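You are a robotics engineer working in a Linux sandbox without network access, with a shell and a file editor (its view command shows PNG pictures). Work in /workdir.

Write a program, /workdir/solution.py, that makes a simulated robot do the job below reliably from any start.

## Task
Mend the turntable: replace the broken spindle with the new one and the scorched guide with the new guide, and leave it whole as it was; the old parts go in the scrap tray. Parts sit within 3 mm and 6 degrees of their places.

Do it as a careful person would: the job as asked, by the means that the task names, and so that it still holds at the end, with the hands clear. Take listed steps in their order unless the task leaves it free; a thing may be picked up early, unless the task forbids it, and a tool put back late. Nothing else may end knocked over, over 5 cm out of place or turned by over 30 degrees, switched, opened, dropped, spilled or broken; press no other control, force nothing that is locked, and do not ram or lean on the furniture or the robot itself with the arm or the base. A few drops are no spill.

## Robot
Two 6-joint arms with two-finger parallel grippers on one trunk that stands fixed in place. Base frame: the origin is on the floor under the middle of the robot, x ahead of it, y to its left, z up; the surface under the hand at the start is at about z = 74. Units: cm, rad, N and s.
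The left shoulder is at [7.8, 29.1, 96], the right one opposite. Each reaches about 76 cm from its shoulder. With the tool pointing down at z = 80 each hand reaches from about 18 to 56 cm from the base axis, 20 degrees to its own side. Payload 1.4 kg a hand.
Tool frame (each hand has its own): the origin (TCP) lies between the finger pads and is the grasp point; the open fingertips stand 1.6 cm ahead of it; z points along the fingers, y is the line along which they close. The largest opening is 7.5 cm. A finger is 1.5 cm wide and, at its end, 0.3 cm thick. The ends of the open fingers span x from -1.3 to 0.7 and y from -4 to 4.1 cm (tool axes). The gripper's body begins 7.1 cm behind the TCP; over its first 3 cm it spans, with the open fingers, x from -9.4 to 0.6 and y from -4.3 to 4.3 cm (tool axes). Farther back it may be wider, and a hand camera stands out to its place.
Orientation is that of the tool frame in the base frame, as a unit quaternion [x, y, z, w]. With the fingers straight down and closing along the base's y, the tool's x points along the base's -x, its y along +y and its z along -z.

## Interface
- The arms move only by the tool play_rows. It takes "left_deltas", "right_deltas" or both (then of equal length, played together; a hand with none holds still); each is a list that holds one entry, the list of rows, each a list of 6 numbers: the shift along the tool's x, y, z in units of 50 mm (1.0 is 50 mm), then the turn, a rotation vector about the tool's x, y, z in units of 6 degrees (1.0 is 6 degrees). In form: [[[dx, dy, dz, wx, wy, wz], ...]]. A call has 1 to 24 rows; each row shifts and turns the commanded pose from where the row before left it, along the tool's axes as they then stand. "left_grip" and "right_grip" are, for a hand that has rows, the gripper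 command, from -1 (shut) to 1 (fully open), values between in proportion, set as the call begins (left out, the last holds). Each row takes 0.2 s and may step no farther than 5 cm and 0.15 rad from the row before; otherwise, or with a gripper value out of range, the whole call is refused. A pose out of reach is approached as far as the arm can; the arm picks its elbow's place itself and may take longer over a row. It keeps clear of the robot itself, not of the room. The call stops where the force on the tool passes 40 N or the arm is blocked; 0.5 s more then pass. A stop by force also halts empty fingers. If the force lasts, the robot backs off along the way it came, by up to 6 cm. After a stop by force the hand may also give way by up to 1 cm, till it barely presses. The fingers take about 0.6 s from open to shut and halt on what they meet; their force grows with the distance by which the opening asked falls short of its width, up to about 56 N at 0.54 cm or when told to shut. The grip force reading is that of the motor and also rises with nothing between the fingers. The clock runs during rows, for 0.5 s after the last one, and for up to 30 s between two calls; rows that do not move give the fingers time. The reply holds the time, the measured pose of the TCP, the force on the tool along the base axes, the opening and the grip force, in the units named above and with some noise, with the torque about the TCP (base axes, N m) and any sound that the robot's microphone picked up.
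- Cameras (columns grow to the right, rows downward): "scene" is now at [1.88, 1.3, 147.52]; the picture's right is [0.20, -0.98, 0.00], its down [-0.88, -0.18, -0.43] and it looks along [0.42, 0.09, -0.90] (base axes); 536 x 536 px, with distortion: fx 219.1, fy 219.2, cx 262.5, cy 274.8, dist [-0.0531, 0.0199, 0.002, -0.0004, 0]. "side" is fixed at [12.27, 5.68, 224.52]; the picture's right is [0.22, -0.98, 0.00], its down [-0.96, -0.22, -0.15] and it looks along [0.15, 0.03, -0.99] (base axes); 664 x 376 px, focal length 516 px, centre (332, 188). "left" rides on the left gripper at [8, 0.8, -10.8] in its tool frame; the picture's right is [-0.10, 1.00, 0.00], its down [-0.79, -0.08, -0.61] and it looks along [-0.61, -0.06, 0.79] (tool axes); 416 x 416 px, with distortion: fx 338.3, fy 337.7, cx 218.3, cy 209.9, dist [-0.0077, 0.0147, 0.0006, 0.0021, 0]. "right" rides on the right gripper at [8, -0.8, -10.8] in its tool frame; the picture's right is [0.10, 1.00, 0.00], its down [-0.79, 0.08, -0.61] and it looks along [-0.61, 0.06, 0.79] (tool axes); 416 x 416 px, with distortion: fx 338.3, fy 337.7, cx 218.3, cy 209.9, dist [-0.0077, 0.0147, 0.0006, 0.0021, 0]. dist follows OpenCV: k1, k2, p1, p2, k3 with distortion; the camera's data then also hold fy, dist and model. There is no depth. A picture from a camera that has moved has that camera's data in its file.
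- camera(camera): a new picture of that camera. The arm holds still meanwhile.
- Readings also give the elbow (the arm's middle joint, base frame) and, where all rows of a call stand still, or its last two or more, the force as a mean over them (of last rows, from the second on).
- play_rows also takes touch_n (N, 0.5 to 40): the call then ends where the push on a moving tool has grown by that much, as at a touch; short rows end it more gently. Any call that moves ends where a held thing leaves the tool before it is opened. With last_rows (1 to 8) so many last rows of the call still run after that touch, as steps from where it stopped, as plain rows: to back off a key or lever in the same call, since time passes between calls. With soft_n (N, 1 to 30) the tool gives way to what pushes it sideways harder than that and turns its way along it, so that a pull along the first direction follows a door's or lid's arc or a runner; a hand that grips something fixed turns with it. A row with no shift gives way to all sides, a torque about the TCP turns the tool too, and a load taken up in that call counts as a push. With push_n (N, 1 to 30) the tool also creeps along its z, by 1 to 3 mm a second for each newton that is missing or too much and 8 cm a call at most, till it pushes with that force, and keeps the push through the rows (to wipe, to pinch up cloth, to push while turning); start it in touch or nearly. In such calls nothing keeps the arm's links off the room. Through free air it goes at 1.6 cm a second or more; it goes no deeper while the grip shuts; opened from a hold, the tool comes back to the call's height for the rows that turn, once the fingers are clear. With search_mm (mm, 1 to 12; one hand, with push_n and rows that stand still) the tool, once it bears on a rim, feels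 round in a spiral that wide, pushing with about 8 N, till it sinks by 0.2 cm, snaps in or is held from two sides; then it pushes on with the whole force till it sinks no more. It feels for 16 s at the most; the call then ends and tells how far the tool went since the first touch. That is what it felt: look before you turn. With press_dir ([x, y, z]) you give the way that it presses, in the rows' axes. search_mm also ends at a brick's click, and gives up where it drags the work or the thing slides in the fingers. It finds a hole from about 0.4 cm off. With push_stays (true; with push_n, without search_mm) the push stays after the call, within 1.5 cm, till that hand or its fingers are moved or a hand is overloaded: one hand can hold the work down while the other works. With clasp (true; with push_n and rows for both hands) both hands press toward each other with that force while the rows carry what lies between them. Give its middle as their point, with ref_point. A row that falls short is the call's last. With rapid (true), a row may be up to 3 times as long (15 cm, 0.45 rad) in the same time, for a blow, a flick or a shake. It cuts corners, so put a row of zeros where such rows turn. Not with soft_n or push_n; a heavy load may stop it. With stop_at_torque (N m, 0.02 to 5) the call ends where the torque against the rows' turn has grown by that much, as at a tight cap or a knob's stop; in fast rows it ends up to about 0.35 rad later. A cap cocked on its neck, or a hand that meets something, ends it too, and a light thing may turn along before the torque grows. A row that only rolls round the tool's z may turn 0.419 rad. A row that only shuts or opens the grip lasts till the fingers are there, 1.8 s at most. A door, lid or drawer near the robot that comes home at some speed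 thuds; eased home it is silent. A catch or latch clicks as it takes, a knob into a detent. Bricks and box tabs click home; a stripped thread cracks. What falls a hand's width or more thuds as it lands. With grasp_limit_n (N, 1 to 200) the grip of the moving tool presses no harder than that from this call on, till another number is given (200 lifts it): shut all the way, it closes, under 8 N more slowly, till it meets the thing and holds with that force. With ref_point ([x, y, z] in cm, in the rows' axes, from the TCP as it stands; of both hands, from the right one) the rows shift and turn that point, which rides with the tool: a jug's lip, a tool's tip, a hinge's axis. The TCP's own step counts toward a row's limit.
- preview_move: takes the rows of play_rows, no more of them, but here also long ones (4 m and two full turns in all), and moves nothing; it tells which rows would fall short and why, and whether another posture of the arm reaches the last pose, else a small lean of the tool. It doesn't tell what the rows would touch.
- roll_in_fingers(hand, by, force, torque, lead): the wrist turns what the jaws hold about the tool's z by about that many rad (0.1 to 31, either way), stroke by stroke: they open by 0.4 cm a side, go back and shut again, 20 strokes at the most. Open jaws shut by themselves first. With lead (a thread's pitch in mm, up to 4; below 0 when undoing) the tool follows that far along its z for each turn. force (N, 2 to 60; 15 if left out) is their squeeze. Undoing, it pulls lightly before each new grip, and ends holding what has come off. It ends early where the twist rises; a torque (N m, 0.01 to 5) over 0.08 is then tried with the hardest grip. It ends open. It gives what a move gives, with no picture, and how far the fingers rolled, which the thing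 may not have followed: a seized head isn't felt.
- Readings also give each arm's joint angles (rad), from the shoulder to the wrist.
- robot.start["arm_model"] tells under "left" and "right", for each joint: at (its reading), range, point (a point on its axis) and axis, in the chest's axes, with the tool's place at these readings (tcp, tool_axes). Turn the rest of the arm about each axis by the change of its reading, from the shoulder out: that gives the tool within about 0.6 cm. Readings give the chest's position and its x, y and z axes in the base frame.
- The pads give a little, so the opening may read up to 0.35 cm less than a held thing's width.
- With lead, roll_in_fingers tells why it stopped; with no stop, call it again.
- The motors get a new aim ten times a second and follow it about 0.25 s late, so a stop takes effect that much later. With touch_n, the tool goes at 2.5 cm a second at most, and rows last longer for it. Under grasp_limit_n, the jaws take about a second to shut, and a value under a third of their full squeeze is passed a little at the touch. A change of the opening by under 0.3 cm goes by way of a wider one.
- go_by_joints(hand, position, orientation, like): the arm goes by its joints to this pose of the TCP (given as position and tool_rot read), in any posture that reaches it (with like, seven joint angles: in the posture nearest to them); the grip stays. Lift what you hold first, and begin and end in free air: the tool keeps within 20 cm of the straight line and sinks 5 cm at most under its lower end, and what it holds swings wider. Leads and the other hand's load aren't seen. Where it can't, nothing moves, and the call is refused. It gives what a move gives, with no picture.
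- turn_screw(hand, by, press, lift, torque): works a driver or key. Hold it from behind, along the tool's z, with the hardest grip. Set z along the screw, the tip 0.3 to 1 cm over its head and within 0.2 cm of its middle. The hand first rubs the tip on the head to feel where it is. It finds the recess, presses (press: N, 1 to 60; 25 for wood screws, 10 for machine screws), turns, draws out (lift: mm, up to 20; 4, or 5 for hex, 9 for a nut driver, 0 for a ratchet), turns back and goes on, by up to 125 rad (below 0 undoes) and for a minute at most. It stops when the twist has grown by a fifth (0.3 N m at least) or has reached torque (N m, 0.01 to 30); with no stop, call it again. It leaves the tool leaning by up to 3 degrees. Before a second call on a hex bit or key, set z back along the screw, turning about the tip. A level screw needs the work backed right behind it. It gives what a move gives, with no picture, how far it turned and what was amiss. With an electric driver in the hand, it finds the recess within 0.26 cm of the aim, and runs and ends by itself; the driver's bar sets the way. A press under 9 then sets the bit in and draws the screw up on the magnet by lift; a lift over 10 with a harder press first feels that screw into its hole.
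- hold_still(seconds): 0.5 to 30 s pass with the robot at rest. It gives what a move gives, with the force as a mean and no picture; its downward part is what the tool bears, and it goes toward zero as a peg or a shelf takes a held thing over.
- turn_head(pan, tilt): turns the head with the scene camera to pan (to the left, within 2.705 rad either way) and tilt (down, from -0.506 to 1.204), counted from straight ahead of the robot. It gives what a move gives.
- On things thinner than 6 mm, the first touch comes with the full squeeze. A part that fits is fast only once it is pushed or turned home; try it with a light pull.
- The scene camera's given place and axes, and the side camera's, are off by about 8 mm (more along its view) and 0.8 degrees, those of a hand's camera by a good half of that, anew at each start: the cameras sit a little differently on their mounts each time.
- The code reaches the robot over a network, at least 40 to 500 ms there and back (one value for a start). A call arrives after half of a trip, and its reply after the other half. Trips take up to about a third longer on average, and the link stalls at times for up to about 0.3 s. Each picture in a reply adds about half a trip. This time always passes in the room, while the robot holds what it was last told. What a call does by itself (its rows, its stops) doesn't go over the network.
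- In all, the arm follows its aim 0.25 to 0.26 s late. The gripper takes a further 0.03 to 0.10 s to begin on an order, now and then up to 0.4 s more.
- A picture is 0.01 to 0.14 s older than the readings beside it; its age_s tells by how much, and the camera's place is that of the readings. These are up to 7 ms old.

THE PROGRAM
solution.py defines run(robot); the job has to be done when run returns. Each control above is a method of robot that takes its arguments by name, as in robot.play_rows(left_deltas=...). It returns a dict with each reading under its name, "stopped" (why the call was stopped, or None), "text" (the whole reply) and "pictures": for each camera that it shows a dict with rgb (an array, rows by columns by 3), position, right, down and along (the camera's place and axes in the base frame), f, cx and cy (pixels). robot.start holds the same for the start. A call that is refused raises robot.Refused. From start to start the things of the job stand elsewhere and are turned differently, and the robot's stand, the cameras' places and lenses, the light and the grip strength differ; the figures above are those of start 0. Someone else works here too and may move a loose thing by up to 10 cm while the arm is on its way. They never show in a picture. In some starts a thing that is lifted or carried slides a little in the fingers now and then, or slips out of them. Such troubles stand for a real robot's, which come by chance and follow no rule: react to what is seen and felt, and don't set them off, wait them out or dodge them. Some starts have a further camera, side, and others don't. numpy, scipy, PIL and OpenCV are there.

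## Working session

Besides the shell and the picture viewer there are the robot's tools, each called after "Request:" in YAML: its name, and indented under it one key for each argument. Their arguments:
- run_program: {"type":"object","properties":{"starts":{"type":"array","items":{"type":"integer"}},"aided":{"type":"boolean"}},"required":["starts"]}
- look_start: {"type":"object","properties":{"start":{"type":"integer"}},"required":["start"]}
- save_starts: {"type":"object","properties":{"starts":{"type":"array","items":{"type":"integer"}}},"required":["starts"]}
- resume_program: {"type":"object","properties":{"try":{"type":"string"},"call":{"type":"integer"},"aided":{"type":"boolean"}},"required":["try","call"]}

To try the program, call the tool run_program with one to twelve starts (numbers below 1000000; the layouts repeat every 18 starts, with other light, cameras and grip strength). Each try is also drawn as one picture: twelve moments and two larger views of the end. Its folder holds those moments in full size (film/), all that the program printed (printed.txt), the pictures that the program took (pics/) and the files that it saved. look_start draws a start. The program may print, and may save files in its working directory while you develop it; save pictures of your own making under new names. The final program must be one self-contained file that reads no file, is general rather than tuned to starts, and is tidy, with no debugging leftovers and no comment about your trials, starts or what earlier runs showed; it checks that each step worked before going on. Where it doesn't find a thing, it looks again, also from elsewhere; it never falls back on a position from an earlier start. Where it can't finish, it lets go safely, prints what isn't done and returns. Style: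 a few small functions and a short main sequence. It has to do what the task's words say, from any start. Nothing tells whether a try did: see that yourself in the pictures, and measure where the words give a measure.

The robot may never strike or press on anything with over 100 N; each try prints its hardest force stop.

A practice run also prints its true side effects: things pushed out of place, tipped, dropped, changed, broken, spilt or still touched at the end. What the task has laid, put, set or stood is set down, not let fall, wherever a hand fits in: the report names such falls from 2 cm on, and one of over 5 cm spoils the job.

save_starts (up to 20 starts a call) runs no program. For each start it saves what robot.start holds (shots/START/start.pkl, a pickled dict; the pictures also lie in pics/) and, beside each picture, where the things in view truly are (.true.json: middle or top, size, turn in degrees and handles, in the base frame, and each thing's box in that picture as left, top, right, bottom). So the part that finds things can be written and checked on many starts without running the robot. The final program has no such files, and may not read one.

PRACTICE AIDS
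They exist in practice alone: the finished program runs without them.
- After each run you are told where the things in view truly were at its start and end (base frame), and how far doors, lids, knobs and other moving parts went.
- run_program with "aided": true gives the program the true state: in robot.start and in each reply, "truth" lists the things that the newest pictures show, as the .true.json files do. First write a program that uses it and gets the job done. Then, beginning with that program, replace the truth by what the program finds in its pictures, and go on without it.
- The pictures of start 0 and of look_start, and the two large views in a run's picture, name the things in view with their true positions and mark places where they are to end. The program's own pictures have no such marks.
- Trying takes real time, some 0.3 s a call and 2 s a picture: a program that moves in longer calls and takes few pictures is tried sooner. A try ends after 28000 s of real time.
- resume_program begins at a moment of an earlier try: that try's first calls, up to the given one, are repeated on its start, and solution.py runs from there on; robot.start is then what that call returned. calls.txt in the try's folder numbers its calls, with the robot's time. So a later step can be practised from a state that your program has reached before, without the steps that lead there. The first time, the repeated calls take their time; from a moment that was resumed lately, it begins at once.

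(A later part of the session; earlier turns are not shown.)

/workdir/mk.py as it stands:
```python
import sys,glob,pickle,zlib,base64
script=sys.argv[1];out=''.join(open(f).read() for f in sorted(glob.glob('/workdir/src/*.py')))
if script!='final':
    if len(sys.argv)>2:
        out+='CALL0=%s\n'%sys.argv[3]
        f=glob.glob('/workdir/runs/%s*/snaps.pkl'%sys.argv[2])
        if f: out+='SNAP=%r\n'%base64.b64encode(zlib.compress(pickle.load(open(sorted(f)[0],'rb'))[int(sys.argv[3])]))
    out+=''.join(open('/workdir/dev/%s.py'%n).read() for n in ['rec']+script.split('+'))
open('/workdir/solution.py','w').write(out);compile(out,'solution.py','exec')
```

View /workdir/v/a.png

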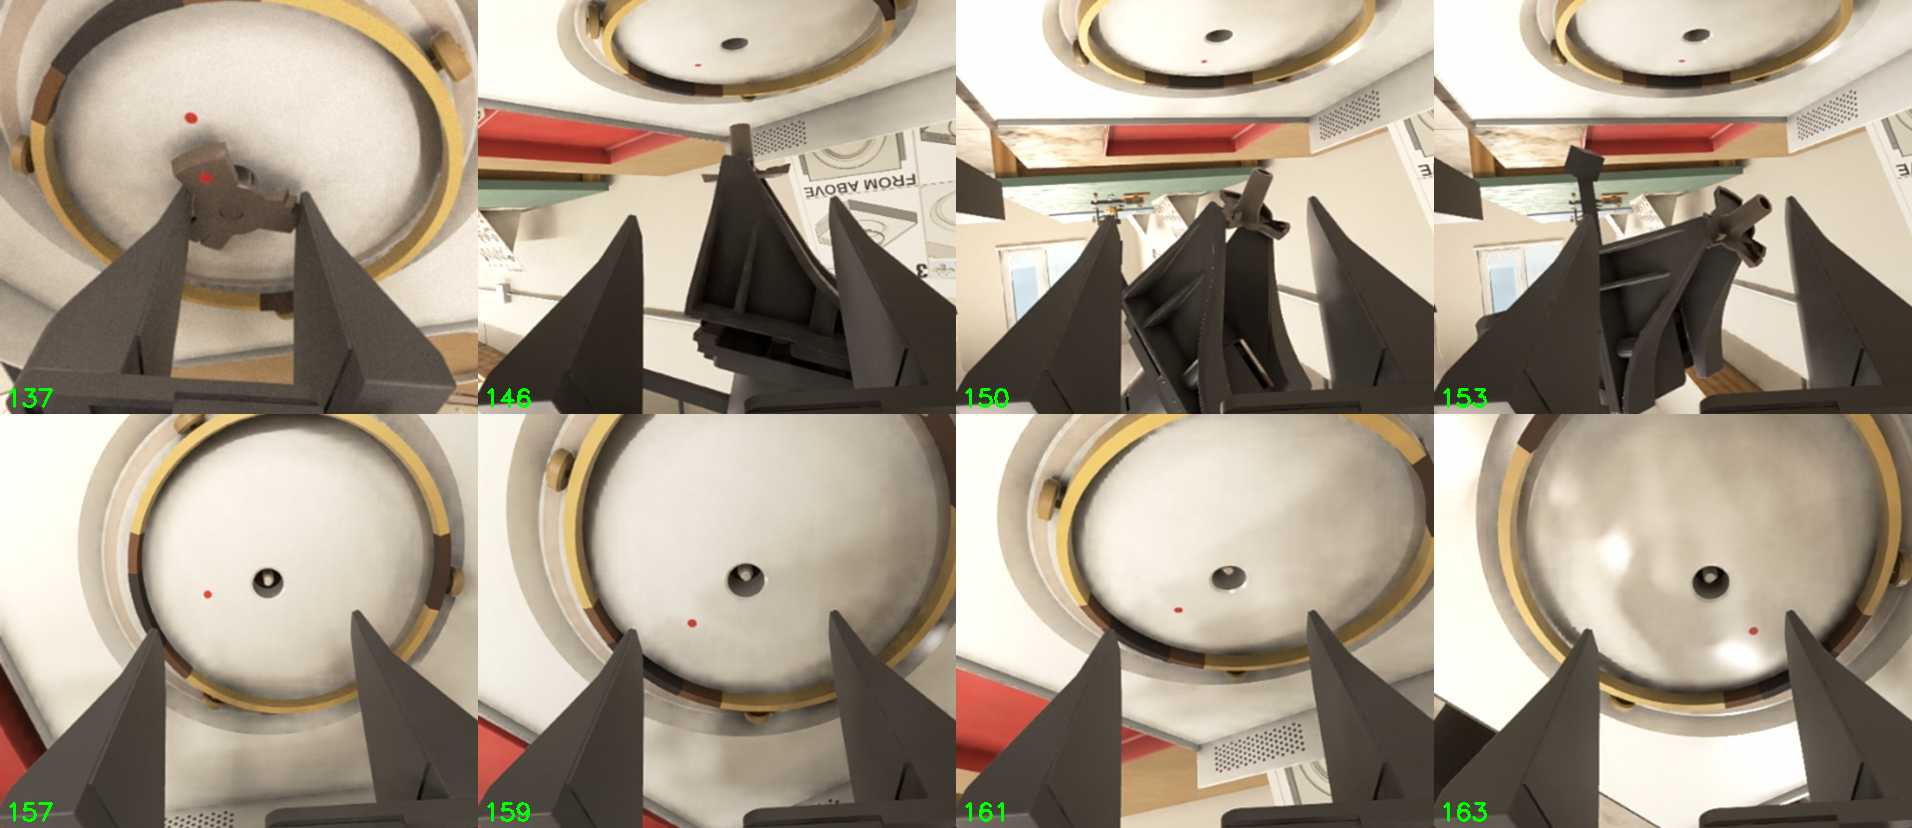

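```bash
cd /workdir; ls; ls runs; wc -l src/* dev/*.py mk.py; cat src/0_head.py src/a_geometry.py src/b_fit.py
```

```text
dev
mk.py
pics
runs
shots
solution.py
src
start0
v
002_start10
004_start0
005_start3
005_start6
005_start8
006_start18
007_start18
008_start18
009_start18
010_start18
011_start18
012_start14
012_start3
012_start5
012_start8
013_start3
014_start3
015_start3
016_start18
017_start18
018_start18
019_start18
    8 src/0_head.py
   73 src/a_geometry.py
  147 src/b_fit.py
   92 src/c_shapes.py
   54 src/d_kinematics.py
   84 src/e_belief.py
  143 src/f_arm.py
  107 src/g_bench.py
   33 dev/aik.py
   26 dev/an1.py
   42 dev/an2.py
   26 dev/an3.py
   57 dev/ba1.py
   30 dev/ba2.py
   57 dev/ba3.py
   11 dev/ba4.py
   12 dev/ba5.py
  102 dev/bb.py
   11 dev/bc.py
   57 dev/fing.py
   30 dev/kin.py
   72 dev/rec.py
    7 dev/sh.py
    9 dev/t.py
   53 dev/u.py
   30 dev/x1.py
   27 dev/x2.py
   14 dev/x3.py
   21 dev/x4.py
   76 dev/x_base.py
   11 dev/y0.py
   32 dev/y1.py
   34 dev/y2.py
   22 dev/y3.py
    9 mk.py
 1619 total
from collections import namedtuple
from itertools import islice, product

import cv2
import numpy as np
from scipy.spatial.distance import cdist
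from scipy.spatial.transform import Rotation

# ---------------------------------------------------------------- poses (cm, rad)

UP = np.array([0.0, 0.0, 1.0])
FINGERS_DOWN = np.diag([-1.0, 1.0, -1.0, 1.0])
inv = np.linalg.inv
norm = np.linalg.norm
rad = np.radians


def shift(*xyz):
    pose = np.eye(4)
    pose[:3, 3] = np.hstack(xyz)
    return pose


def turn(axis, angle):
    return from_twist(np.r_[0, 0, 0, np.eye(3)["xyz".index(axis)] * angle])


def from_twist(twist):
    """The pose of a shift (first three numbers) and a rotation vector (last three)."""
    pose = shift(twist[:3])
    pose[:3, :3] = cv2.Rodrigues(np.array(twist[3:], float))[0]
    return pose


def to_twist(pose):
    return np.r_[pose[:3, 3], Rotation.from_matrix(pose[:3, :3]).as_rotvec()]


def apply(pose, points):
    return np.asarray(points, float) @ pose[:3, :3].T + pose[:3, 3]


def between(start, end, share):
    return start @ from_twist(to_twist(inv(start) @ end) * share)


def adjoint(pose):
    """Maps a small twist in the pose's own frame to the frame in which the pose is given."""
    rotation = pose[:3, :3]
    return np.block([[rotation, np.cross(pose[:3, 3], rotation.T).T], [np.zeros((3, 3)), rotation]])


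def spread(cm, degrees):
    """Covariance of a twist; each argument is one standard deviation or one for each axis."""
    return np.diag(np.r_[np.ones(3) * cm, np.ones(3) * rad(degrees)] ** 2)


def wrap(angle, period=2 * np.pi):
    return (angle + period / 2) % period - period / 2


def heading(vector):
    return np.arctan2(vector[1], vector[0])


def tilt(pose):
    return np.arccos(np.clip(pose[2, 2], -1, 1))


def yaw(pose):
    return np.arctan2(pose[1, 0] - pose[0, 1], pose[0, 0] + pose[1, 1])


def levelled(pose):
    return shift(pose[:3, 3]) @ turn("z", yaw(pose))


def circle(radius, z, count=72, start=0.0, end=2 * np.pi):
    angles = np.linspace(start, end, count + 1)
    return np.c_[radius * np.cos(angles), radius * np.sin(angles), np.full(count + 1, z)]

# ---------------------------------------------------------------- pictures and outline fitting

BRIGHT, PALE, RED, YELLOW, RIDGE = range(5)
Outline = namedtuple("Outline", "points tangents channels")
Fit = namedtuple("Fit", "pose covariance information share count")


def outline(corners, channel, step=0.5):
    """Edge samples along a path whose left side, as the camera sees it, is higher in the channel."""
    corners = np.array(corners, float)
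    sides = np.diff(corners, axis=0)
    lengths = norm(sides, axis=1)
    counts = np.maximum(1, np.round(lengths / step).astype(int))
    which = np.repeat(np.arange(len(sides)), counts)
    shares = (np.cumsum(counts)[which] - np.arange(len(which)) - 0.5) / counts[which]
    return Outline(corners[which] + shares[:, None] * sides[which], sides[which] / lengths[which, None],
                   np.full(len(which), channel))


def joined(*outlines):
    return Outline(*map(np.concatenate, zip(*outlines)))


def only(edges, keep):
    return Outline(*(field[keep] for field in edges))


def sample(image, pixels):
    pixels = np.asarray(pixels, np.float32)
    return cv2.remap(image, pixels, None, cv2.INTER_LINEAR, borderMode=cv2.BORDER_REPLICATE)


class Picture:
    """One camera picture, with the camera's pose and a mask of what the hand leaves free."""

    def __init__(self, shot):
        self.rgb = np.asarray(shot["rgb"], np.float32)
        self.focal = np.array([shot["f"], shot.get("fy", shot["f"])])
        self.centre = np.array([shot["cx"], shot["cy"]])
        self.distortion = np.array(shot.get("dist", np.zeros(5)), float)
        self.pose = shift(shot["position"])
        self.pose[:3, :3] = Rotation.from_matrix(np.c_[shot["right"], shot["down"], shot["along"]]).as_matrix()
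        self.covariance = spread(0.8, 0.8)
        self.free = np.zeros(self.rgb.shape[:2], np.float32)
        self.free[3:-3, 3:-3] = 1
        red, green, blue = np.log(cv2.GaussianBlur(self.rgb, (0, 0), 0.7) + 12).transpose(2, 0, 1)
        grey = cv2.GaussianBlur(self.rgb.mean(2), (0, 0), 0.7) / 128
        self.channels = {BRIGHT: grey, PALE: (np.exp(blue) - 12) / 128, RED: red - green, YELLOW: red - blue}

    def pixels(self, points):
        """Where points given in the camera's frame appear."""
        depth = np.maximum(points[..., 2], 0.5)
        x, y = np.clip(points[..., 0] / depth, -3, 3), np.clip(points[..., 1] / depth, -3, 3)
        k1, k2, p1, p2, k3 = self.distortion
        r2 = x * x + y * y
        gain = 1 + r2 * (k1 + r2 * (k2 + r2 * k3))
        u = x * gain + 2 * p1 * x * y + p2 * (r2 + 2 * x * x)
        v = y * gain + 2 * p2 * x * y + p1 * (r2 + 2 * y * y)
        return np.stack([u, v], -1) * self.focal + self.centre

    def trace(self, pose, edges):
        """Pixels and normals of an outline whose pose is given in the camera's frame."""
        pixels = self.pixels(apply(pose, edges.points))
        along = self.pixels(apply(pose, edges.points + 0.05 * edges.tangents)) - pixels
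        along /= norm(along, axis=1, keepdims=True) + 1e-9
        return pixels, np.c_[along[:, 1], -along[:, 0]]

    def motion(self, pose, edges, basis):
        """Pixel motion of each edge sample for each twist of the basis."""
        pixels = self.pixels(apply(pose, edges.points))
        moved = [self.pixels(apply(pose @ from_twist(1e-3 * twist), edges.points)) for twist in basis.T]
        return (np.stack(moved, -1) - pixels[..., None]) / 1e-3

    def contrast(self, edges, pixels, normals, width):
        """Rise across the edges; pixels holds one row of places for each edge sample."""
        rise = np.zeros(pixels.shape[:2], np.float32)
        for channel in np.unique(edges.channels):
            rows = edges.channels == channel
            image, step = self.channels[channel], width * normals[rows, None]
            rise[rows] = sample(image, pixels[rows] + step) - sample(image, pixels[rows] - step)
        return rise


def search_outline(picture, pose, basis, edges, free, clear):
    """Coarse search: draws twists from the prior and keeps narrowing them to those that match best."""
    pixels, normals = picture.trace(pose, edges)
    keep = np.flatnonzero((np.abs(pixels - picture.centre) < 1.25 * picture.centre).all(1))
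    if len(keep) < 8:
        return np.zeros(6)
    keep = keep[::1 + len(keep) // 160]
    edges, pixels, normals = only(edges, keep), pixels[keep], normals[keep]
    motion = picture.motion(pose, edges, basis)
    sizes, ways = np.linalg.eigh(np.einsum("nik,nil->kl", motion, motion) / len(keep))
    sizes = np.sqrt(np.maximum(sizes, 1e-9))
    random = np.random.default_rng(0)
    tries = random.normal(size=(1500, 6)) * 1.2
    for width in np.geomspace(np.clip(sizes.max() / 3, 2, 9), 1.5, 5):
        places = pixels[:, None] + (motion @ tries.T).transpose(0, 2, 1)
        match = np.tanh(picture.contrast(edges, places, normals, width) / (3 * clear))
        seen = sample(free, places)
        score = (match * seen + 0.35 * (1 - seen)).mean(0) - 0.002 * (tries ** 2).sum(1)
        best = tries[np.argsort(-score)[:30]]
        jitter = random.normal(size=(900, 6)) * np.minimum(0.5, 0.6 * width / sizes) @ ways.T
        tries = np.r_[best, np.repeat(best, 30, 0) + jitter]
    return best[0]


def match_edges(picture, edges, pixels, normals, reach, free, clear):
    """For each edge sample: the distance to the likeliest edge within reach, whether it is seen and found."""
    offsets = np.arange(-reach, reach + 0.1, 0.5)
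    places = pixels[:, None] + offsets[:, None] * normals[:, None]
    along = np.c_[-normals[:, 1], normals[:, 0]][:, None]
    rise = np.mean([picture.contrast(edges, places + k * along, normals, 1.0) for k in (-1.5, 0, 1.5)], 0)
    before, here, after = rise[:, :-2], rise[:, 1:-1], rise[:, 2:]
    peaks = (here > before) & (here >= after) & (here > clear) & (sample(free, places)[:, 1:-1] > 0.5)
    score = peaks * np.sqrt(np.abs(here)) * np.exp(-(offsets[1:-1] / reach) ** 2)
    best = np.arange(len(pixels)), score.argmax(1)
    bend = np.minimum(before[best] - 2 * here[best] + after[best], -1e-9)
    distance = offsets[1:-1][best[1]] + np.clip(0.25 * (before[best] - after[best]) / bend, -0.5, 0.5)
    seen = sample(free, pixels[None])[0] > 0.5
    return distance, seen, seen & peaks[best]


def fit_outline(picture, pose, covariance, shape, free, clear=0.04):
    """Refines a pose (camera frame) of a shape, which gives its outline for a place of the eye."""
    values, vectors = np.linalg.eigh(covariance)
    basis = vectors * np.sqrt(np.maximum(values, 1e-12))
    state = search_outline(picture, pose, basis, shape(inv(pose)[:3, 3]), free, clear)
    for reach in (6, 4, 3, 2.5, 2, 2):
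        now = pose @ from_twist(basis @ state)
        edges = shape(inv(now)[:3, 3])
        pixels, normals = picture.trace(now, edges)
        distance, seen, found = match_edges(picture, edges, pixels, normals, reach, free, clear)
        slopes = np.einsum("ni,nik->nk", normals, picture.motion(now, edges, basis))
        step = np.zeros(6)
        for _ in range(4):
            weights = found / (1 + ((distance - slopes @ step) / (0.35 * reach)) ** 2) / EDGE_NOISE ** 2
            information = (slopes.T * weights) @ slopes
            step = np.linalg.solve(information + np.eye(6), (slopes.T * weights) @ distance - state)
        state = state + step
    good = found & (np.abs(distance - slopes @ step) < 1.2)
    return Fit(pose @ from_twist(basis @ state), basis @ inv(information + np.eye(6)) @ basis.T,
               inv(basis).T @ information @ inv(basis), good.sum() / max(seen.sum(), 1), int(good.sum()))


EDGE_NOISE = 1.5
```

```bash
cd /workdir; cat src/c_shapes.py src/d_kinematics.py src/e_belief.py
```

```text
# ---------------------------------------------------------------- shapes

TABLE_Z = 74.0
FINGER_OUTLINE = np.array([[0.69, 2.16, -4.7], [0.69, 0.75, -1.32], [0.68, 0.27, 1.39], [0.66, 0.01, 1.38],
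                           [-0.39, 0.0, 1.38], [-1.69, 0.01, 0.01], [-3.06, 0.1, -1.54]])
FINGER_HULLS = (np.r_[FINGER_OUTLINE[1:6], [[0.7, 0, -1.3]]],
                np.array([[0.7, 0.75, -1.3], [0.7, 0, -1.3], [-1.7, 0, 0], [0.7, 2.6, -5.6], [0.7, 2.6, -7.5],
                          [0.7, 0, -7.5], [-6, 0.1, -4.3], [-9, 0.3, -7.5]]))
PALM_HULL = np.array([[x, y, z] for x in (-9.4, 1.0) for y in (-9, 9) for z in (-6.3, -10)])


def finger_outline(opening):
    path = FINGER_OUTLINE + [0, opening / 2, 0]
    return joined(outline(path[::-1], BRIGHT, 0.12), outline(path * [1, -1, 1], BRIGHT, 0.12))


def base_outline(eye):
    """The base's frame lies on the hub, 5 cm over the table, with x toward the back wall."""
    parts = [outline([[-14.52, 14, 0.36], [-14.52, -14, 0.36]], PALE), outline(circle(9.27, 0.46, 120)[::-1], PALE),
             outline(circle(0.2, 0.18, 10) + [0, -3.1, 0], RED)]
    for side in (1, -1):
        z = 0.89 if eye[1] * side > 14.75 else 0.31
        parts.append(outline([[14 * side, 14.75 * side, z], [-14 * side, 14.75 * side, z]], PALE))
    return joined(*parts)


def blank(mask, picture, points, margin=3):
    """Clears the part of the mask that the hull of the points (camera frame) covers."""
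    hull = cv2.convexHull(np.round(picture.pixels(points)).astype(np.int32))
    cv2.fillConvexPoly(mask, hull, 0)
    cv2.polylines(mask, [hull], True, 0, 2 * margin + 1)


def blank_hand(mask, picture, tool, opening, margin=3):
    blank(mask, picture, apply(tool, PALM_HULL), margin)
    blank_fingers(mask, picture, tool, opening, margin)


def blank_fingers(mask, picture, tool, opening, margin):
    for hull in FINGER_HULLS:
        for side in (1, -1):
            blank(mask, picture, apply(tool, (hull + [0, opening / 2, 0]) * [1, side, 1]), margin)



# ---------------------------------------------------------------- solids

Solid = namedtuple("Solid", "middle half rounding")


def box(x, y, z):
    return Solid(np.mean([x, y, z], 1), np.ptp([x, y, z], 1) / 2, 0.0)


def cylinder(radius, z):
    return box((0, 0), (0, 0), z)._replace(rounding=radius)


def distances(solid, points):
    beyond = np.abs(points - solid.middle) - solid.half
    level = norm(np.maximum(beyond[:, :2], 0), axis=1) + np.minimum(beyond[:, :2].max(1), 0) - solid.rounding
    beyond = np.c_[level, beyond[:, 2]]
    return norm(np.maximum(beyond, 0), axis=1) + np.minimum(beyond.max(1), 0)


def balls(points, radius):
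    return np.c_[points, np.full(len(points), radius)]


def placed(pose, some_balls):
    return np.c_[apply(pose, some_balls[:, :3]), some_balls[:, 3]]


def hand_balls(opening):
    edges = [([0.6, 0.15, 1.25, 0.15], [0.5, 0.4, -1.3, 0.4]), ([0.5, 0.4, -1.3, 0.4], [0, 1.5, -7, 1.5]),
             ([-0.35, 0.15, 1.25, 0.15], [-2.7, 0.3, -1.4, 0.3]), ([-2.7, 0.3, -1.4, 0.3], [-8, 0.5, -7, 0.8])]
    finger = np.concatenate([np.linspace(a, b, 6) for a, b in edges]) + [0, opening / 2, 0, 0]
    return np.r_[finger, finger * [1, -1, 1, 1], BODY_BALLS]


BODY_BALLS = np.r_[balls([[x, y, -9.5] for x in (-7.5, -4.4, -1.3) for y in (-4.5, -1.5, 1.5, 4.5)], 2.6),
                   balls([[-4.4, 0, z] for z in (-14, -17, -20)], 4.2), [[3, 0, -12.5, 1.5], [8.8, 0, -11.8, 2.8]]]
TABLE_SOLID = box((-100, 200), (-200, 200), (0, TABLE_Z))
ROBOT_SOLIDS = (box((-20, 15), (-45, 45), (85, 92.5)), box((-20, 13), (-40, 40), (90, 160)))
BASE_SOLIDS = (box((-15.3, 15.3), (-15.1, 15.1), (-5, 0.0)), box((14.5, 15.3), (-15.1, 15.1), (0, 4.6)),
               box((-15.3, -9.3), (-15.1, 15.1), (-5, 0.4)), box((9.3, 15), (-15.1, 15.1), (-5, 0.4)),
               box((-15, 15), (9.3, 15.1), (-5, 0.4)), box((-15, 15), (-15.1, -9.3), (-5, 0.4)),
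               box((-15, 15), (14.7, 15.1), (-5, 0.9)), box((-15, 15), (-15.1, -14.7), (-5, 0.9)),
               box((-13, 13), (-17.2, 17.2), (-5, -4.6)), box((21, 60), (-30, 38), (-5, 24)))
TRAY_SOLIDS = (box((-11.5, 11.5), (-12.5, 12.5), (0, 0.4)),
               *(box((x - 0.25, x + 0.25), (-12.5, 12.5), (0, 3)) for x in (-11.3, 11.3)),
               *(box((-11.5, 11.5), (y - 0.25, y + 0.25), (0, 3)) for y in (-12.3, 12.3)))

# ---------------------------------------------------------------- arm kinematics

SHOULDERS = {"left": np.array([6.0, 30.0, 96.0]), "right": np.array([6.0, -30.0, 96.0])}
JOINT_AXES = "zyyyxz"
LINKS = np.array([[2, 0, 0], [0, 0, 26.4], [-6, 0, 24.5], [0, 0, 7.4], [0, 0, 0], [4.4, 0, 16.63]])
LINK_WEIGHTS = np.array([0.0, 14.0, 10.0, 6.0, 3.0, 7.0])
JOINT_RANGES = np.array([[-2.5, -1.53, 0.6, -1.535, -1.53, -2.055], [2.5, 2.05, 3.05, 1.535, 1.53, 2.055]])


def joint_frames(angles):
    """The frames of the six joints and of the tool, seen from the shoulder."""
    frames = [np.eye(4)]
    for axis, angle, link in zip(JOINT_AXES, angles, LINKS):
        frames[-1] = frames[-1] @ turn(axis, angle)
        frames.append(frames[-1] @ shift(link))
    return np.array(frames)


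def joint_angles(tool):
    """Joint angles for a tool pose seen from the shoulder; past its reach the arm comes out stretched."""
    wrist = apply(tool, -LINKS[5])
    swing = heading(wrist)
    x, y, z = (turn("z", -swing) @ tool)[:3, :3].T
    pitch = np.arctan2(z[0], z[2]) % (2 * np.pi)
    up = np.array([-np.cos(pitch), 0, np.sin(pitch)])
    out = norm(wrist[:2]) - LINKS[0, 0] - LINKS[3, 2] * np.sin(pitch)
    high = wrist[2] - LINKS[3, 2] * np.cos(pitch)
    upper, lower, span = norm(LINKS[1]), norm(LINKS[2]), np.hypot(out, high)
    cosines = np.array([upper ** 2 + span ** 2 - lower ** 2, span ** 2 - upper ** 2 - lower ** 2])
    lift, bend = np.arccos(np.clip(cosines / (2 * upper * np.array([span, lower])), -1, 1))
    shoulder, elbow = np.arctan2(out, high) - lift, bend - np.arctan2(LINKS[2, 0], LINKS[2, 2])
    return np.array([swing, shoulder, elbow, pitch - shoulder - elbow, -np.arcsin(np.clip(z[1], -1, 1)),
                     np.arctan2(y @ up, -x @ up)])


def joint_room(angles):
    return min((angles - JOINT_RANGES[0]).min(), (JOINT_RANGES[1] - angles).min())


def joint_twists(frames):
    """The twist that each joint gives, as columns, in the frame in which the frames are given."""
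    axes = frames[np.arange(6), :3, ["xyz".index(axis) for axis in JOINT_AXES]]
    return np.c_[np.cross(frames[:6, :3, 3], axes), axes].T


def weight_torques(frames, point, weight):
    """Joint torques (N m) from a weight (N) at a point."""
    return joint_twists(frames).T @ np.r_[-UP, np.cross(point, -UP)] * weight / 100


def own_torques(frames):
    middles = (frames[:-1, :3, 3] + frames[1:, :3, 3]) / 2
    return sum(weight_torques(frames, middles[i], LINK_WEIGHTS[i]) * (np.arange(6) <= i) for i in range(6))

# ---------------------------------------------------------------- what is known, and how well

class Belief:
    """One Kalman filter over the arms' errors and the poses of all things."""

    def __init__(self):
        self.mean, self.covariance = np.zeros(0), np.zeros((0, 0))

    def update(self, slopes, prior, change, posterior):
        gain = self.covariance @ slopes.T @ inv(prior)
        self.mean += gain @ change
        self.covariance -= gain @ (prior - posterior) @ gain.T
        self.covariance = (self.covariance + self.covariance.T) / 2


class Unknown:
    """Six numbers of the belief, which may stand for the error of a pose."""

    def __init__(self, belief, pose, covariance):
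        self.belief, self.index = belief, slice(len(belief.mean), len(belief.mean) + 6)
        belief.mean, belief.covariance = np.pad(belief.mean, (0, 6)), np.pad(belief.covariance, (0, 6))
        self.reset(pose, covariance)

    def reset(self, pose, covariance):
        self.anchor = pose
        self.loosen(covariance, keep=0.0)

    def loosen(self, covariance, keep=1.0):
        self.belief.mean[self.index] *= keep
        self.belief.covariance[self.index] *= keep
        self.belief.covariance[:, self.index] *= keep
        self.belief.covariance[self.index, self.index] += covariance

    @property
    def value(self):
        return self.belief.mean[self.index]

    @property
    def local(self):
        return self.anchor @ from_twist(self.value)

    def columns(self, block):
        slopes = np.zeros((6, len(self.belief.mean)))
        slopes[:, self.index] = block
        return slopes


class Thing(Unknown):
    """A thing that rests in the room or rides in the hand of its holder."""

    def __init__(self, belief, name, shape=None, solids=(), balls=np.zeros((0, 4))):
        super().__init__(belief, np.eye(4), spread(0, 0))
        self.name, self.shape, self.solids, self.balls = name, shape, solids, balls
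        self.holder, self.known = None, False

    def put(self, pose, covariance, holder=None):
        self.holder, self.known = holder, True
        self.reset(inv(holder.pose) @ pose if holder else pose, covariance)

    @property
    def pose(self):
        return self.holder.pose @ self.local if self.holder else self.local

    def slopes(self):
        return self.columns(adjoint(self.pose)) + (self.holder.slopes() if self.holder else 0)


def measure(picture, thing):
    """Fits the thing's outline near where it is believed to be; gives the fit and the filter's update."""
    slopes = adjoint(inv(thing.pose)) @ (thing.slopes() - picture.camera.slopes())
    prior = slopes @ thing.belief.covariance @ slopes.T + spread(0.02, 0.1)
    expected = inv(picture.camera.pose) @ thing.pose
    fit = fit_outline(picture, expected, prior, thing.shape, picture.free)
    return fit, (slopes, prior, to_twist(inv(expected) @ fit.pose), fit.covariance)


def observe(picture, thing, share=0.6):
    """Takes the picture into the belief if it shows the thing about where it should be."""
    fit, (slopes, prior, change, posterior) = measure(picture, thing)
    seen = fit.share > share and fit.count > 20 and change @ inv(prior) @ change < 35
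    if seen:
        thing.belief.update(slopes, prior, change, posterior)
    return seen
```

```bash
cd /workdir; cat src/f_arm.py src/g_bench.py
```

```text
# ---------------------------------------------------------------- one arm

STIFFNESS = np.array([80.0, 80.0, 80.0, 35.0, 12.0, 10.0])
FRICTION = np.array([4.0, 3.6, 3.6, 11.6, 11.0, 11.0]) / 1000
UNREAD_SAG = rad([0.0, 0.04, 0.0, 0.34, 0.6, 0.6])
PLAY = rad([0.1, 0.0, 0.0, 0.0, 0.0, 0.1])
FULL_OPENING = 7.5


def sweep(start, goal, step):
    """Tool poses seen from the shoulder: round the shoulder, tipping no more than start and goal differ."""
    first, last = joint_angles(start), joint_angles(goal)
    swing = wrap(heading(goal[:3, 3]) - heading(start[:3, 3]))
    spin = last[0] - first[0] - last[5] + first[5]
    spin += wrap(yaw(goal @ inv(start)) - spin)
    unswung, unspun = apply(turn("z", -swing), goal[:3, 3]), turn("z", -spin) @ goal
    count = int(np.ceil(max(norm(goal[:3, 3] - start[:3, 3]), 28 * np.abs(last - first).max(), 1e-6) / step))
    poses = []
    for share in np.arange(1, count + 1) / count:
        poses.append(turn("z", share * spin) @ between(start, unspun, share))
        poses[-1][:3, 3] = apply(turn("z", share * swing), start[:3, 3] + share * (unswung - start[:3, 3]))
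    return poses


def rows_between(start, goal):
    twist = to_twist(inv(start) @ goal)
    count = int(np.ceil(max(norm(twist[:3]) / 4.8, norm(twist[3:]) / 0.145, 1e-6)))
    moves = Rotation.from_rotvec(-np.outer(np.arange(count) / count, twist[3:])).apply(twist[:3])
    return [(np.r_[move / 5, twist[3:] / rad(6)] / count).round(6).tolist() for move in moves]


class Arm:
    """Moves the tool to true poses: it allows for the joints' friction, sag and false readings."""

    def __init__(self, robot, belief, side):
        self.robot, self.side = robot, side
        self.outward = np.sign(SHOULDERS[side][1])
        lean = np.r_[0, 0, -0.15, rad([-0.38 * self.outward, -0.83, 0])]
        self.shoulder = Unknown(belief, shift(SHOULDERS[side]) @ from_twist(lean), spread([0.5, 0.4, 0.3], 0.3))
        self.offsets = Unknown(belief, np.eye(4), np.diag(rad([0.7, 0.9, 0.7, 1.8, 1.5, 2.8]) ** 2))
        self.offsets.value[:] = rad([0, 0.55, 0.15, 0, 0, 0])
        self.stray = Unknown(belief, np.eye(4), spread(0.1, 0.2))
        self.slack, self.trim, self.load = np.zeros(6), np.zeros(6), (np.zeros(3), 0.0)
        self.command = self.reading = self.tool_reading(robot.start)
        self.angles = joint_angles(self.reading)
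        self.opening = robot.start[side + "_grip_width"]
        self.mount = inv(shift(SHOULDERS[side]) @ self.reading) @ Picture(robot.start["pictures"][side]).pose
        self.camera = Thing(belief, "camera")
        self.camera.put(self.pose @ self.mount, spread([0.28, 0.28, 0.55], 0.45), self)
        self.fingers = Thing(belief, "fingers", lambda eye: finger_outline(self.opening))
        self.fingers.put(self.pose, spread(0.01, 0.05), self)

    def tool_reading(self, reply):
        tool = shift(reply[self.side + "_position"] - SHOULDERS[self.side])
        tool[:3, :3] = Rotation.from_quat(reply[self.side + "_tool_rot"]).as_matrix()
        return tool

    def note(self, reading):
        angles = joint_angles(reading)
        keep = np.exp(-norm(angles - self.angles) / 0.8)
        self.stray.loosen((1 - keep ** 2) * spread(0.1, 0.2), keep)
        self.slack = np.clip(self.slack + self.angles - angles, -PLAY, PLAY)
        self.reading, self.angles = reading, angles

    def torques(self, angles):
        """Joint torques from the arm's own weight and from its load."""
        frames = joint_frames(angles)
        return own_torques(frames), weight_torques(frames, apply(frames[-1], self.load[0]), self.load[1])

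    def unread(self, angles):
        return self.offsets.value + self.slack + UNREAD_SAG * sum(self.torques(angles))

    @property
    def frames(self):
        return self.shoulder.local @ joint_frames(self.angles + self.unread(self.angles))

    @property
    def pose(self):
        return self.frames[-1] @ self.stray.local

    def slopes(self):
        return (self.shoulder.columns(adjoint(self.shoulder.local)) + self.stray.columns(adjoint(self.pose))
                + self.offsets.columns(joint_twists(self.frames)))

    def from_shoulder(self, pose):
        return inv(self.shoulder.local) @ pose @ inv(self.stray.local)

    def room(self, pose):
        """How far the joints stay from their limits at this pose."""
        return joint_room(joint_angles(self.from_shoulder(pose)) - self.offsets.value)

    def play(self, rows, **options):
        """Plays rows; tells whether they all ran to their end."""
        for first in range(0, len(rows), 24):
            reply = self.robot.play_rows(**{self.side + "_deltas": [rows[first:first + 24]]}, **options)
            self.note(self.tool_reading(reply))
            self.opening = reply[self.side + "_grip_width"]
            if reply["stopped"] or "out of reach" in reply["text"]:
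                self.command = self.reading
                return False
        return True

    def move(self, *goals, step=2.5, press=None, **options):
        """Goes through the goals; with press (N) it ends bearing down on whatever it meets."""
        stations = [self.from_shoulder(pose) for pose in (self.pose, *goals)]
        aims, before, lead = [], self.angles, np.zeros(6)
        for tool in sum((sweep(a, b, step) for a, b in zip(stations, stations[1:])), []):
            angles = joint_angles(tool)
            angles = angles - self.unread(angles)
            own, load = self.torques(angles)
            lead, before = np.clip(lead + (angles - before) / 0.003, -1, 1), angles
            rest = angles + self.trim - (load + 0.03 * own) / STIFFNESS
            aims.append(rest + lead * (FRICTION + PLAY + 0.15 * np.abs(own + load) / STIFFNESS))
        if press is None:
            aims += [aims[-1], aims[-1], rest]
        else:
            push = weight_torques(joint_frames(angles), tool[:3, 3], press) / STIFFNESS
            aims += list(aims[-1] + np.outer(np.linspace(0, 1, 3 + int(abs(press))), push))
        commands = [self.command] + [joint_frames(np.clip(aim, *JOINT_RANGES))[-1] for aim in aims]
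        self.command = commands[-1]
        done = self.play(sum(map(rows_between, commands, commands[1:]), []), **options)
        if done and press is None and joint_room(angles) > 0.03:
            error = np.clip(angles - self.angles, -0.04, 0.04)
            self.trim = np.clip(self.trim + 0.8 * error - 0.55 * np.clip(error, -0.01, 0.01), -0.08, 0.08)
        return done

    def settle(self, goal, cm=0.15, degrees=1.0, tries=4, step=1.0):
        for _ in range(tries):
            error = to_twist(inv(self.pose) @ goal)
            if norm(error[:3]) < cm and norm(error[3:]) < rad(degrees):
                return True
            self.move(goal, step=step)
        return False

    def grip(self, opening, force=200):
        self.play([[0.0] * 6] * 2, grasp_limit_n=force, **{self.side + "_grip": 2 * opening / FULL_OPENING - 1})

    def look(self):
        picture = Picture(self.robot.camera(camera=self.side)["pictures"][self.side])
        self.note(shift(-SHOULDERS[self.side]) @ picture.pose @ inv(self.mount))
        picture.camera = self.camera
        return picture

# ---------------------------------------------------------------- moving about the bench

SIGHT = np.array([-0.42, 0.0, 0.9075])


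class GiveUp(Exception):
    """The job cannot go on."""


class Bench:
    """Both arms and all things; finds ways and viewpoints that keep clear of them."""

    def __init__(self, robot):
        self.belief = Belief()
        self.left, self.right = Arm(robot, self.belief, "left"), Arm(robot, self.belief, "right")
        self.things = []

    def add(self, *description):
        self.things.append(Thing(self.belief, *description))
        return self.things[-1]

    def other(self, arm):
        return self.left if arm is self.right else self.right

    def arm_balls(self, arm, pose, opening=None):
        """The hand, what it holds and the forearm."""
        joints = (arm.shoulder.local @ joint_frames(joint_angles(arm.from_shoulder(pose))))[:, :3, 3]
        held = [placed(pose @ thing.local, thing.balls) for thing in self.things if thing.holder is arm]
        return np.concatenate([placed(pose, hand_balls(arm.opening if opening is None else opening)), *held,
                               balls(np.linspace((joints[2] + joints[3]) / 2, joints[3], 4), 5.0)])

    def gap(self, arm, some_balls, but=()):
        """The least distance from the balls to anything but this arm and the things named."""
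        points, radii = some_balls[:, :3], some_balls[:, 3]
        found = [distances(solid, points) - radii for solid in (TABLE_SOLID,)]
        found += [np.where(radii < 5, distances(solid, points) - radii, 99) for solid in ROBOT_SOLIDS]
        others = [self.arm_balls(self.other(arm), self.other(arm).pose) + [0, 0, 0, 1.5]]
        for thing in self.things:
            if thing.known and not thing.holder and thing not in but:
                found += [distances(solid, apply(inv(thing.pose), points)) - radii for solid in thing.solids]
                others.append(placed(thing.pose, thing.balls))
        others = np.concatenate(others)
        return min(np.min(found), (cdist(points, others[:, :3]) - others[:, 3] - radii[:, None]).min())

    def allows(self, arm, pose, gap=1.0, room=0.08, opening=None, but=()):
        return arm.room(pose) > room and self.gap(arm, self.arm_balls(arm, pose, opening), but) > gap

    def route(self, arm, goal):
        """Stations of a free way to the goal, as low as will do, or None."""
        start = arm.pose
        gap = min(1.5, *(self.gap(arm, self.arm_balls(arm, pose)) - 0.15 for pose in (start, goal)))
        room = min(0.03, arm.room(start) - 0.01)
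        for out, height in product((0, 6, 12), (0, 82, 86, 90, 95, 100)):
            way = [start, *(self.lifted(arm, pose, height, out) for pose in (start, goal)), goal]
            tools = [arm.from_shoulder(pose) for pose in way]
            passed = (arm.shoulder.local @ tool @ arm.stray.local
                      for a, b in zip(tools, tools[1:]) for tool in sweep(a, b, 2.0))
            if all(self.allows(arm, pose, gap, room) for pose in passed):
                return way[1:]
        return None

    @staticmethod
    def lifted(arm, pose, height, out):
        ahead = np.clip(36 - pose[0, 3], 0, out)
        pose = shift(ahead, 0, max(0, height - pose[2, 3])) @ pose
        swing = turn("z", heading(pose[:3, 3] - SHOULDERS[arm.side]))
        pivot = shift(pose[:3, 3]) @ swing
        leaning = [pivot @ turn("y", -rad(lean)) @ inv(pivot) @ pose for lean in (0, 10, 20, 30)]
        return next((tool for tool in leaning[:1 if arm.load[1] else 4] if arm.room(tool) > 0.08), pose)

    def travel(self, arm, goal, step=3.0):
        way = self.route(arm, goal)
        return way is not None and arm.move(*way, step=step)

    def viewpoints(self, arm, point, distance, elevation=65, azimuth=0):
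        """Tool poses from which the hand's camera sees the point, those nearest to the wish first."""
        ahead = heading(point - SHOULDERS[arm.side])
        wishes = product(range(-120, 121, 15), (-30, -20, -10, 0, 10), (0.7, 0.85, 1, 1.2, 1.45), (0, -25, 25))
        for aside, higher, farther, roll in sorted(wishes, key=lambda w: norm(np.subtract(w, (0, 0, 1, 0))
                                                                              / (45, 12, 0.25, 25))):
            view = (turn("z", ahead + rad(azimuth + aside)) @ turn("y", rad(elevation + higher - 65)) @ FINGERS_DOWN
                    @ from_twist(np.r_[0, 0, 0, SIGHT * rad(roll)]))
            pose = shift(point) @ view @ shift(-arm.mount[:3, 3] - SIGHT * distance * farther)
            ray = np.linspace(apply(pose, arm.mount[:3, 3]), point, 12)[:9]
            if self.allows(arm, pose, 2.0, 0.12) and self.gap(arm, balls(ray, 0.0)) > 0:
                yield pose

    def face(self, arm, point, distance, elevation=65, azimuth=0):
        """Turns the hand's camera toward a point."""
        return any(self.travel(arm, pose) for pose in islice(self.viewpoints(arm, point, distance, elevation, azimuth), 8))

    def look(self, arm):
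        """A picture from the hand's camera, with both hands masked out."""
        picture = arm.look()
        if arm.opening > FULL_OPENING - 0.1:
            observe(picture, arm.fingers)
        blank_hand(picture.free, picture, inv(arm.camera.local), arm.opening)
        other = self.other(arm)
        tool = inv(arm.camera.pose) @ other.pose
        for x, y, z, radius in placed(inv(arm.camera.pose), self.arm_balls(other, other.pose)):
            if z > 3 and radius > 1.4 and np.hypot(x, y) < 1.5 * z:
                centre = np.round(picture.pixels(np.array([x, y, z]))).astype(int)
                cv2.circle(picture.free, centre.tolist(), int(radius * picture.focal[0] / z), 0, -1)
        if tool[2, 3] > 12:
            blank_fingers(picture.free, picture, tool, other.opening, 5)
        return picture
```

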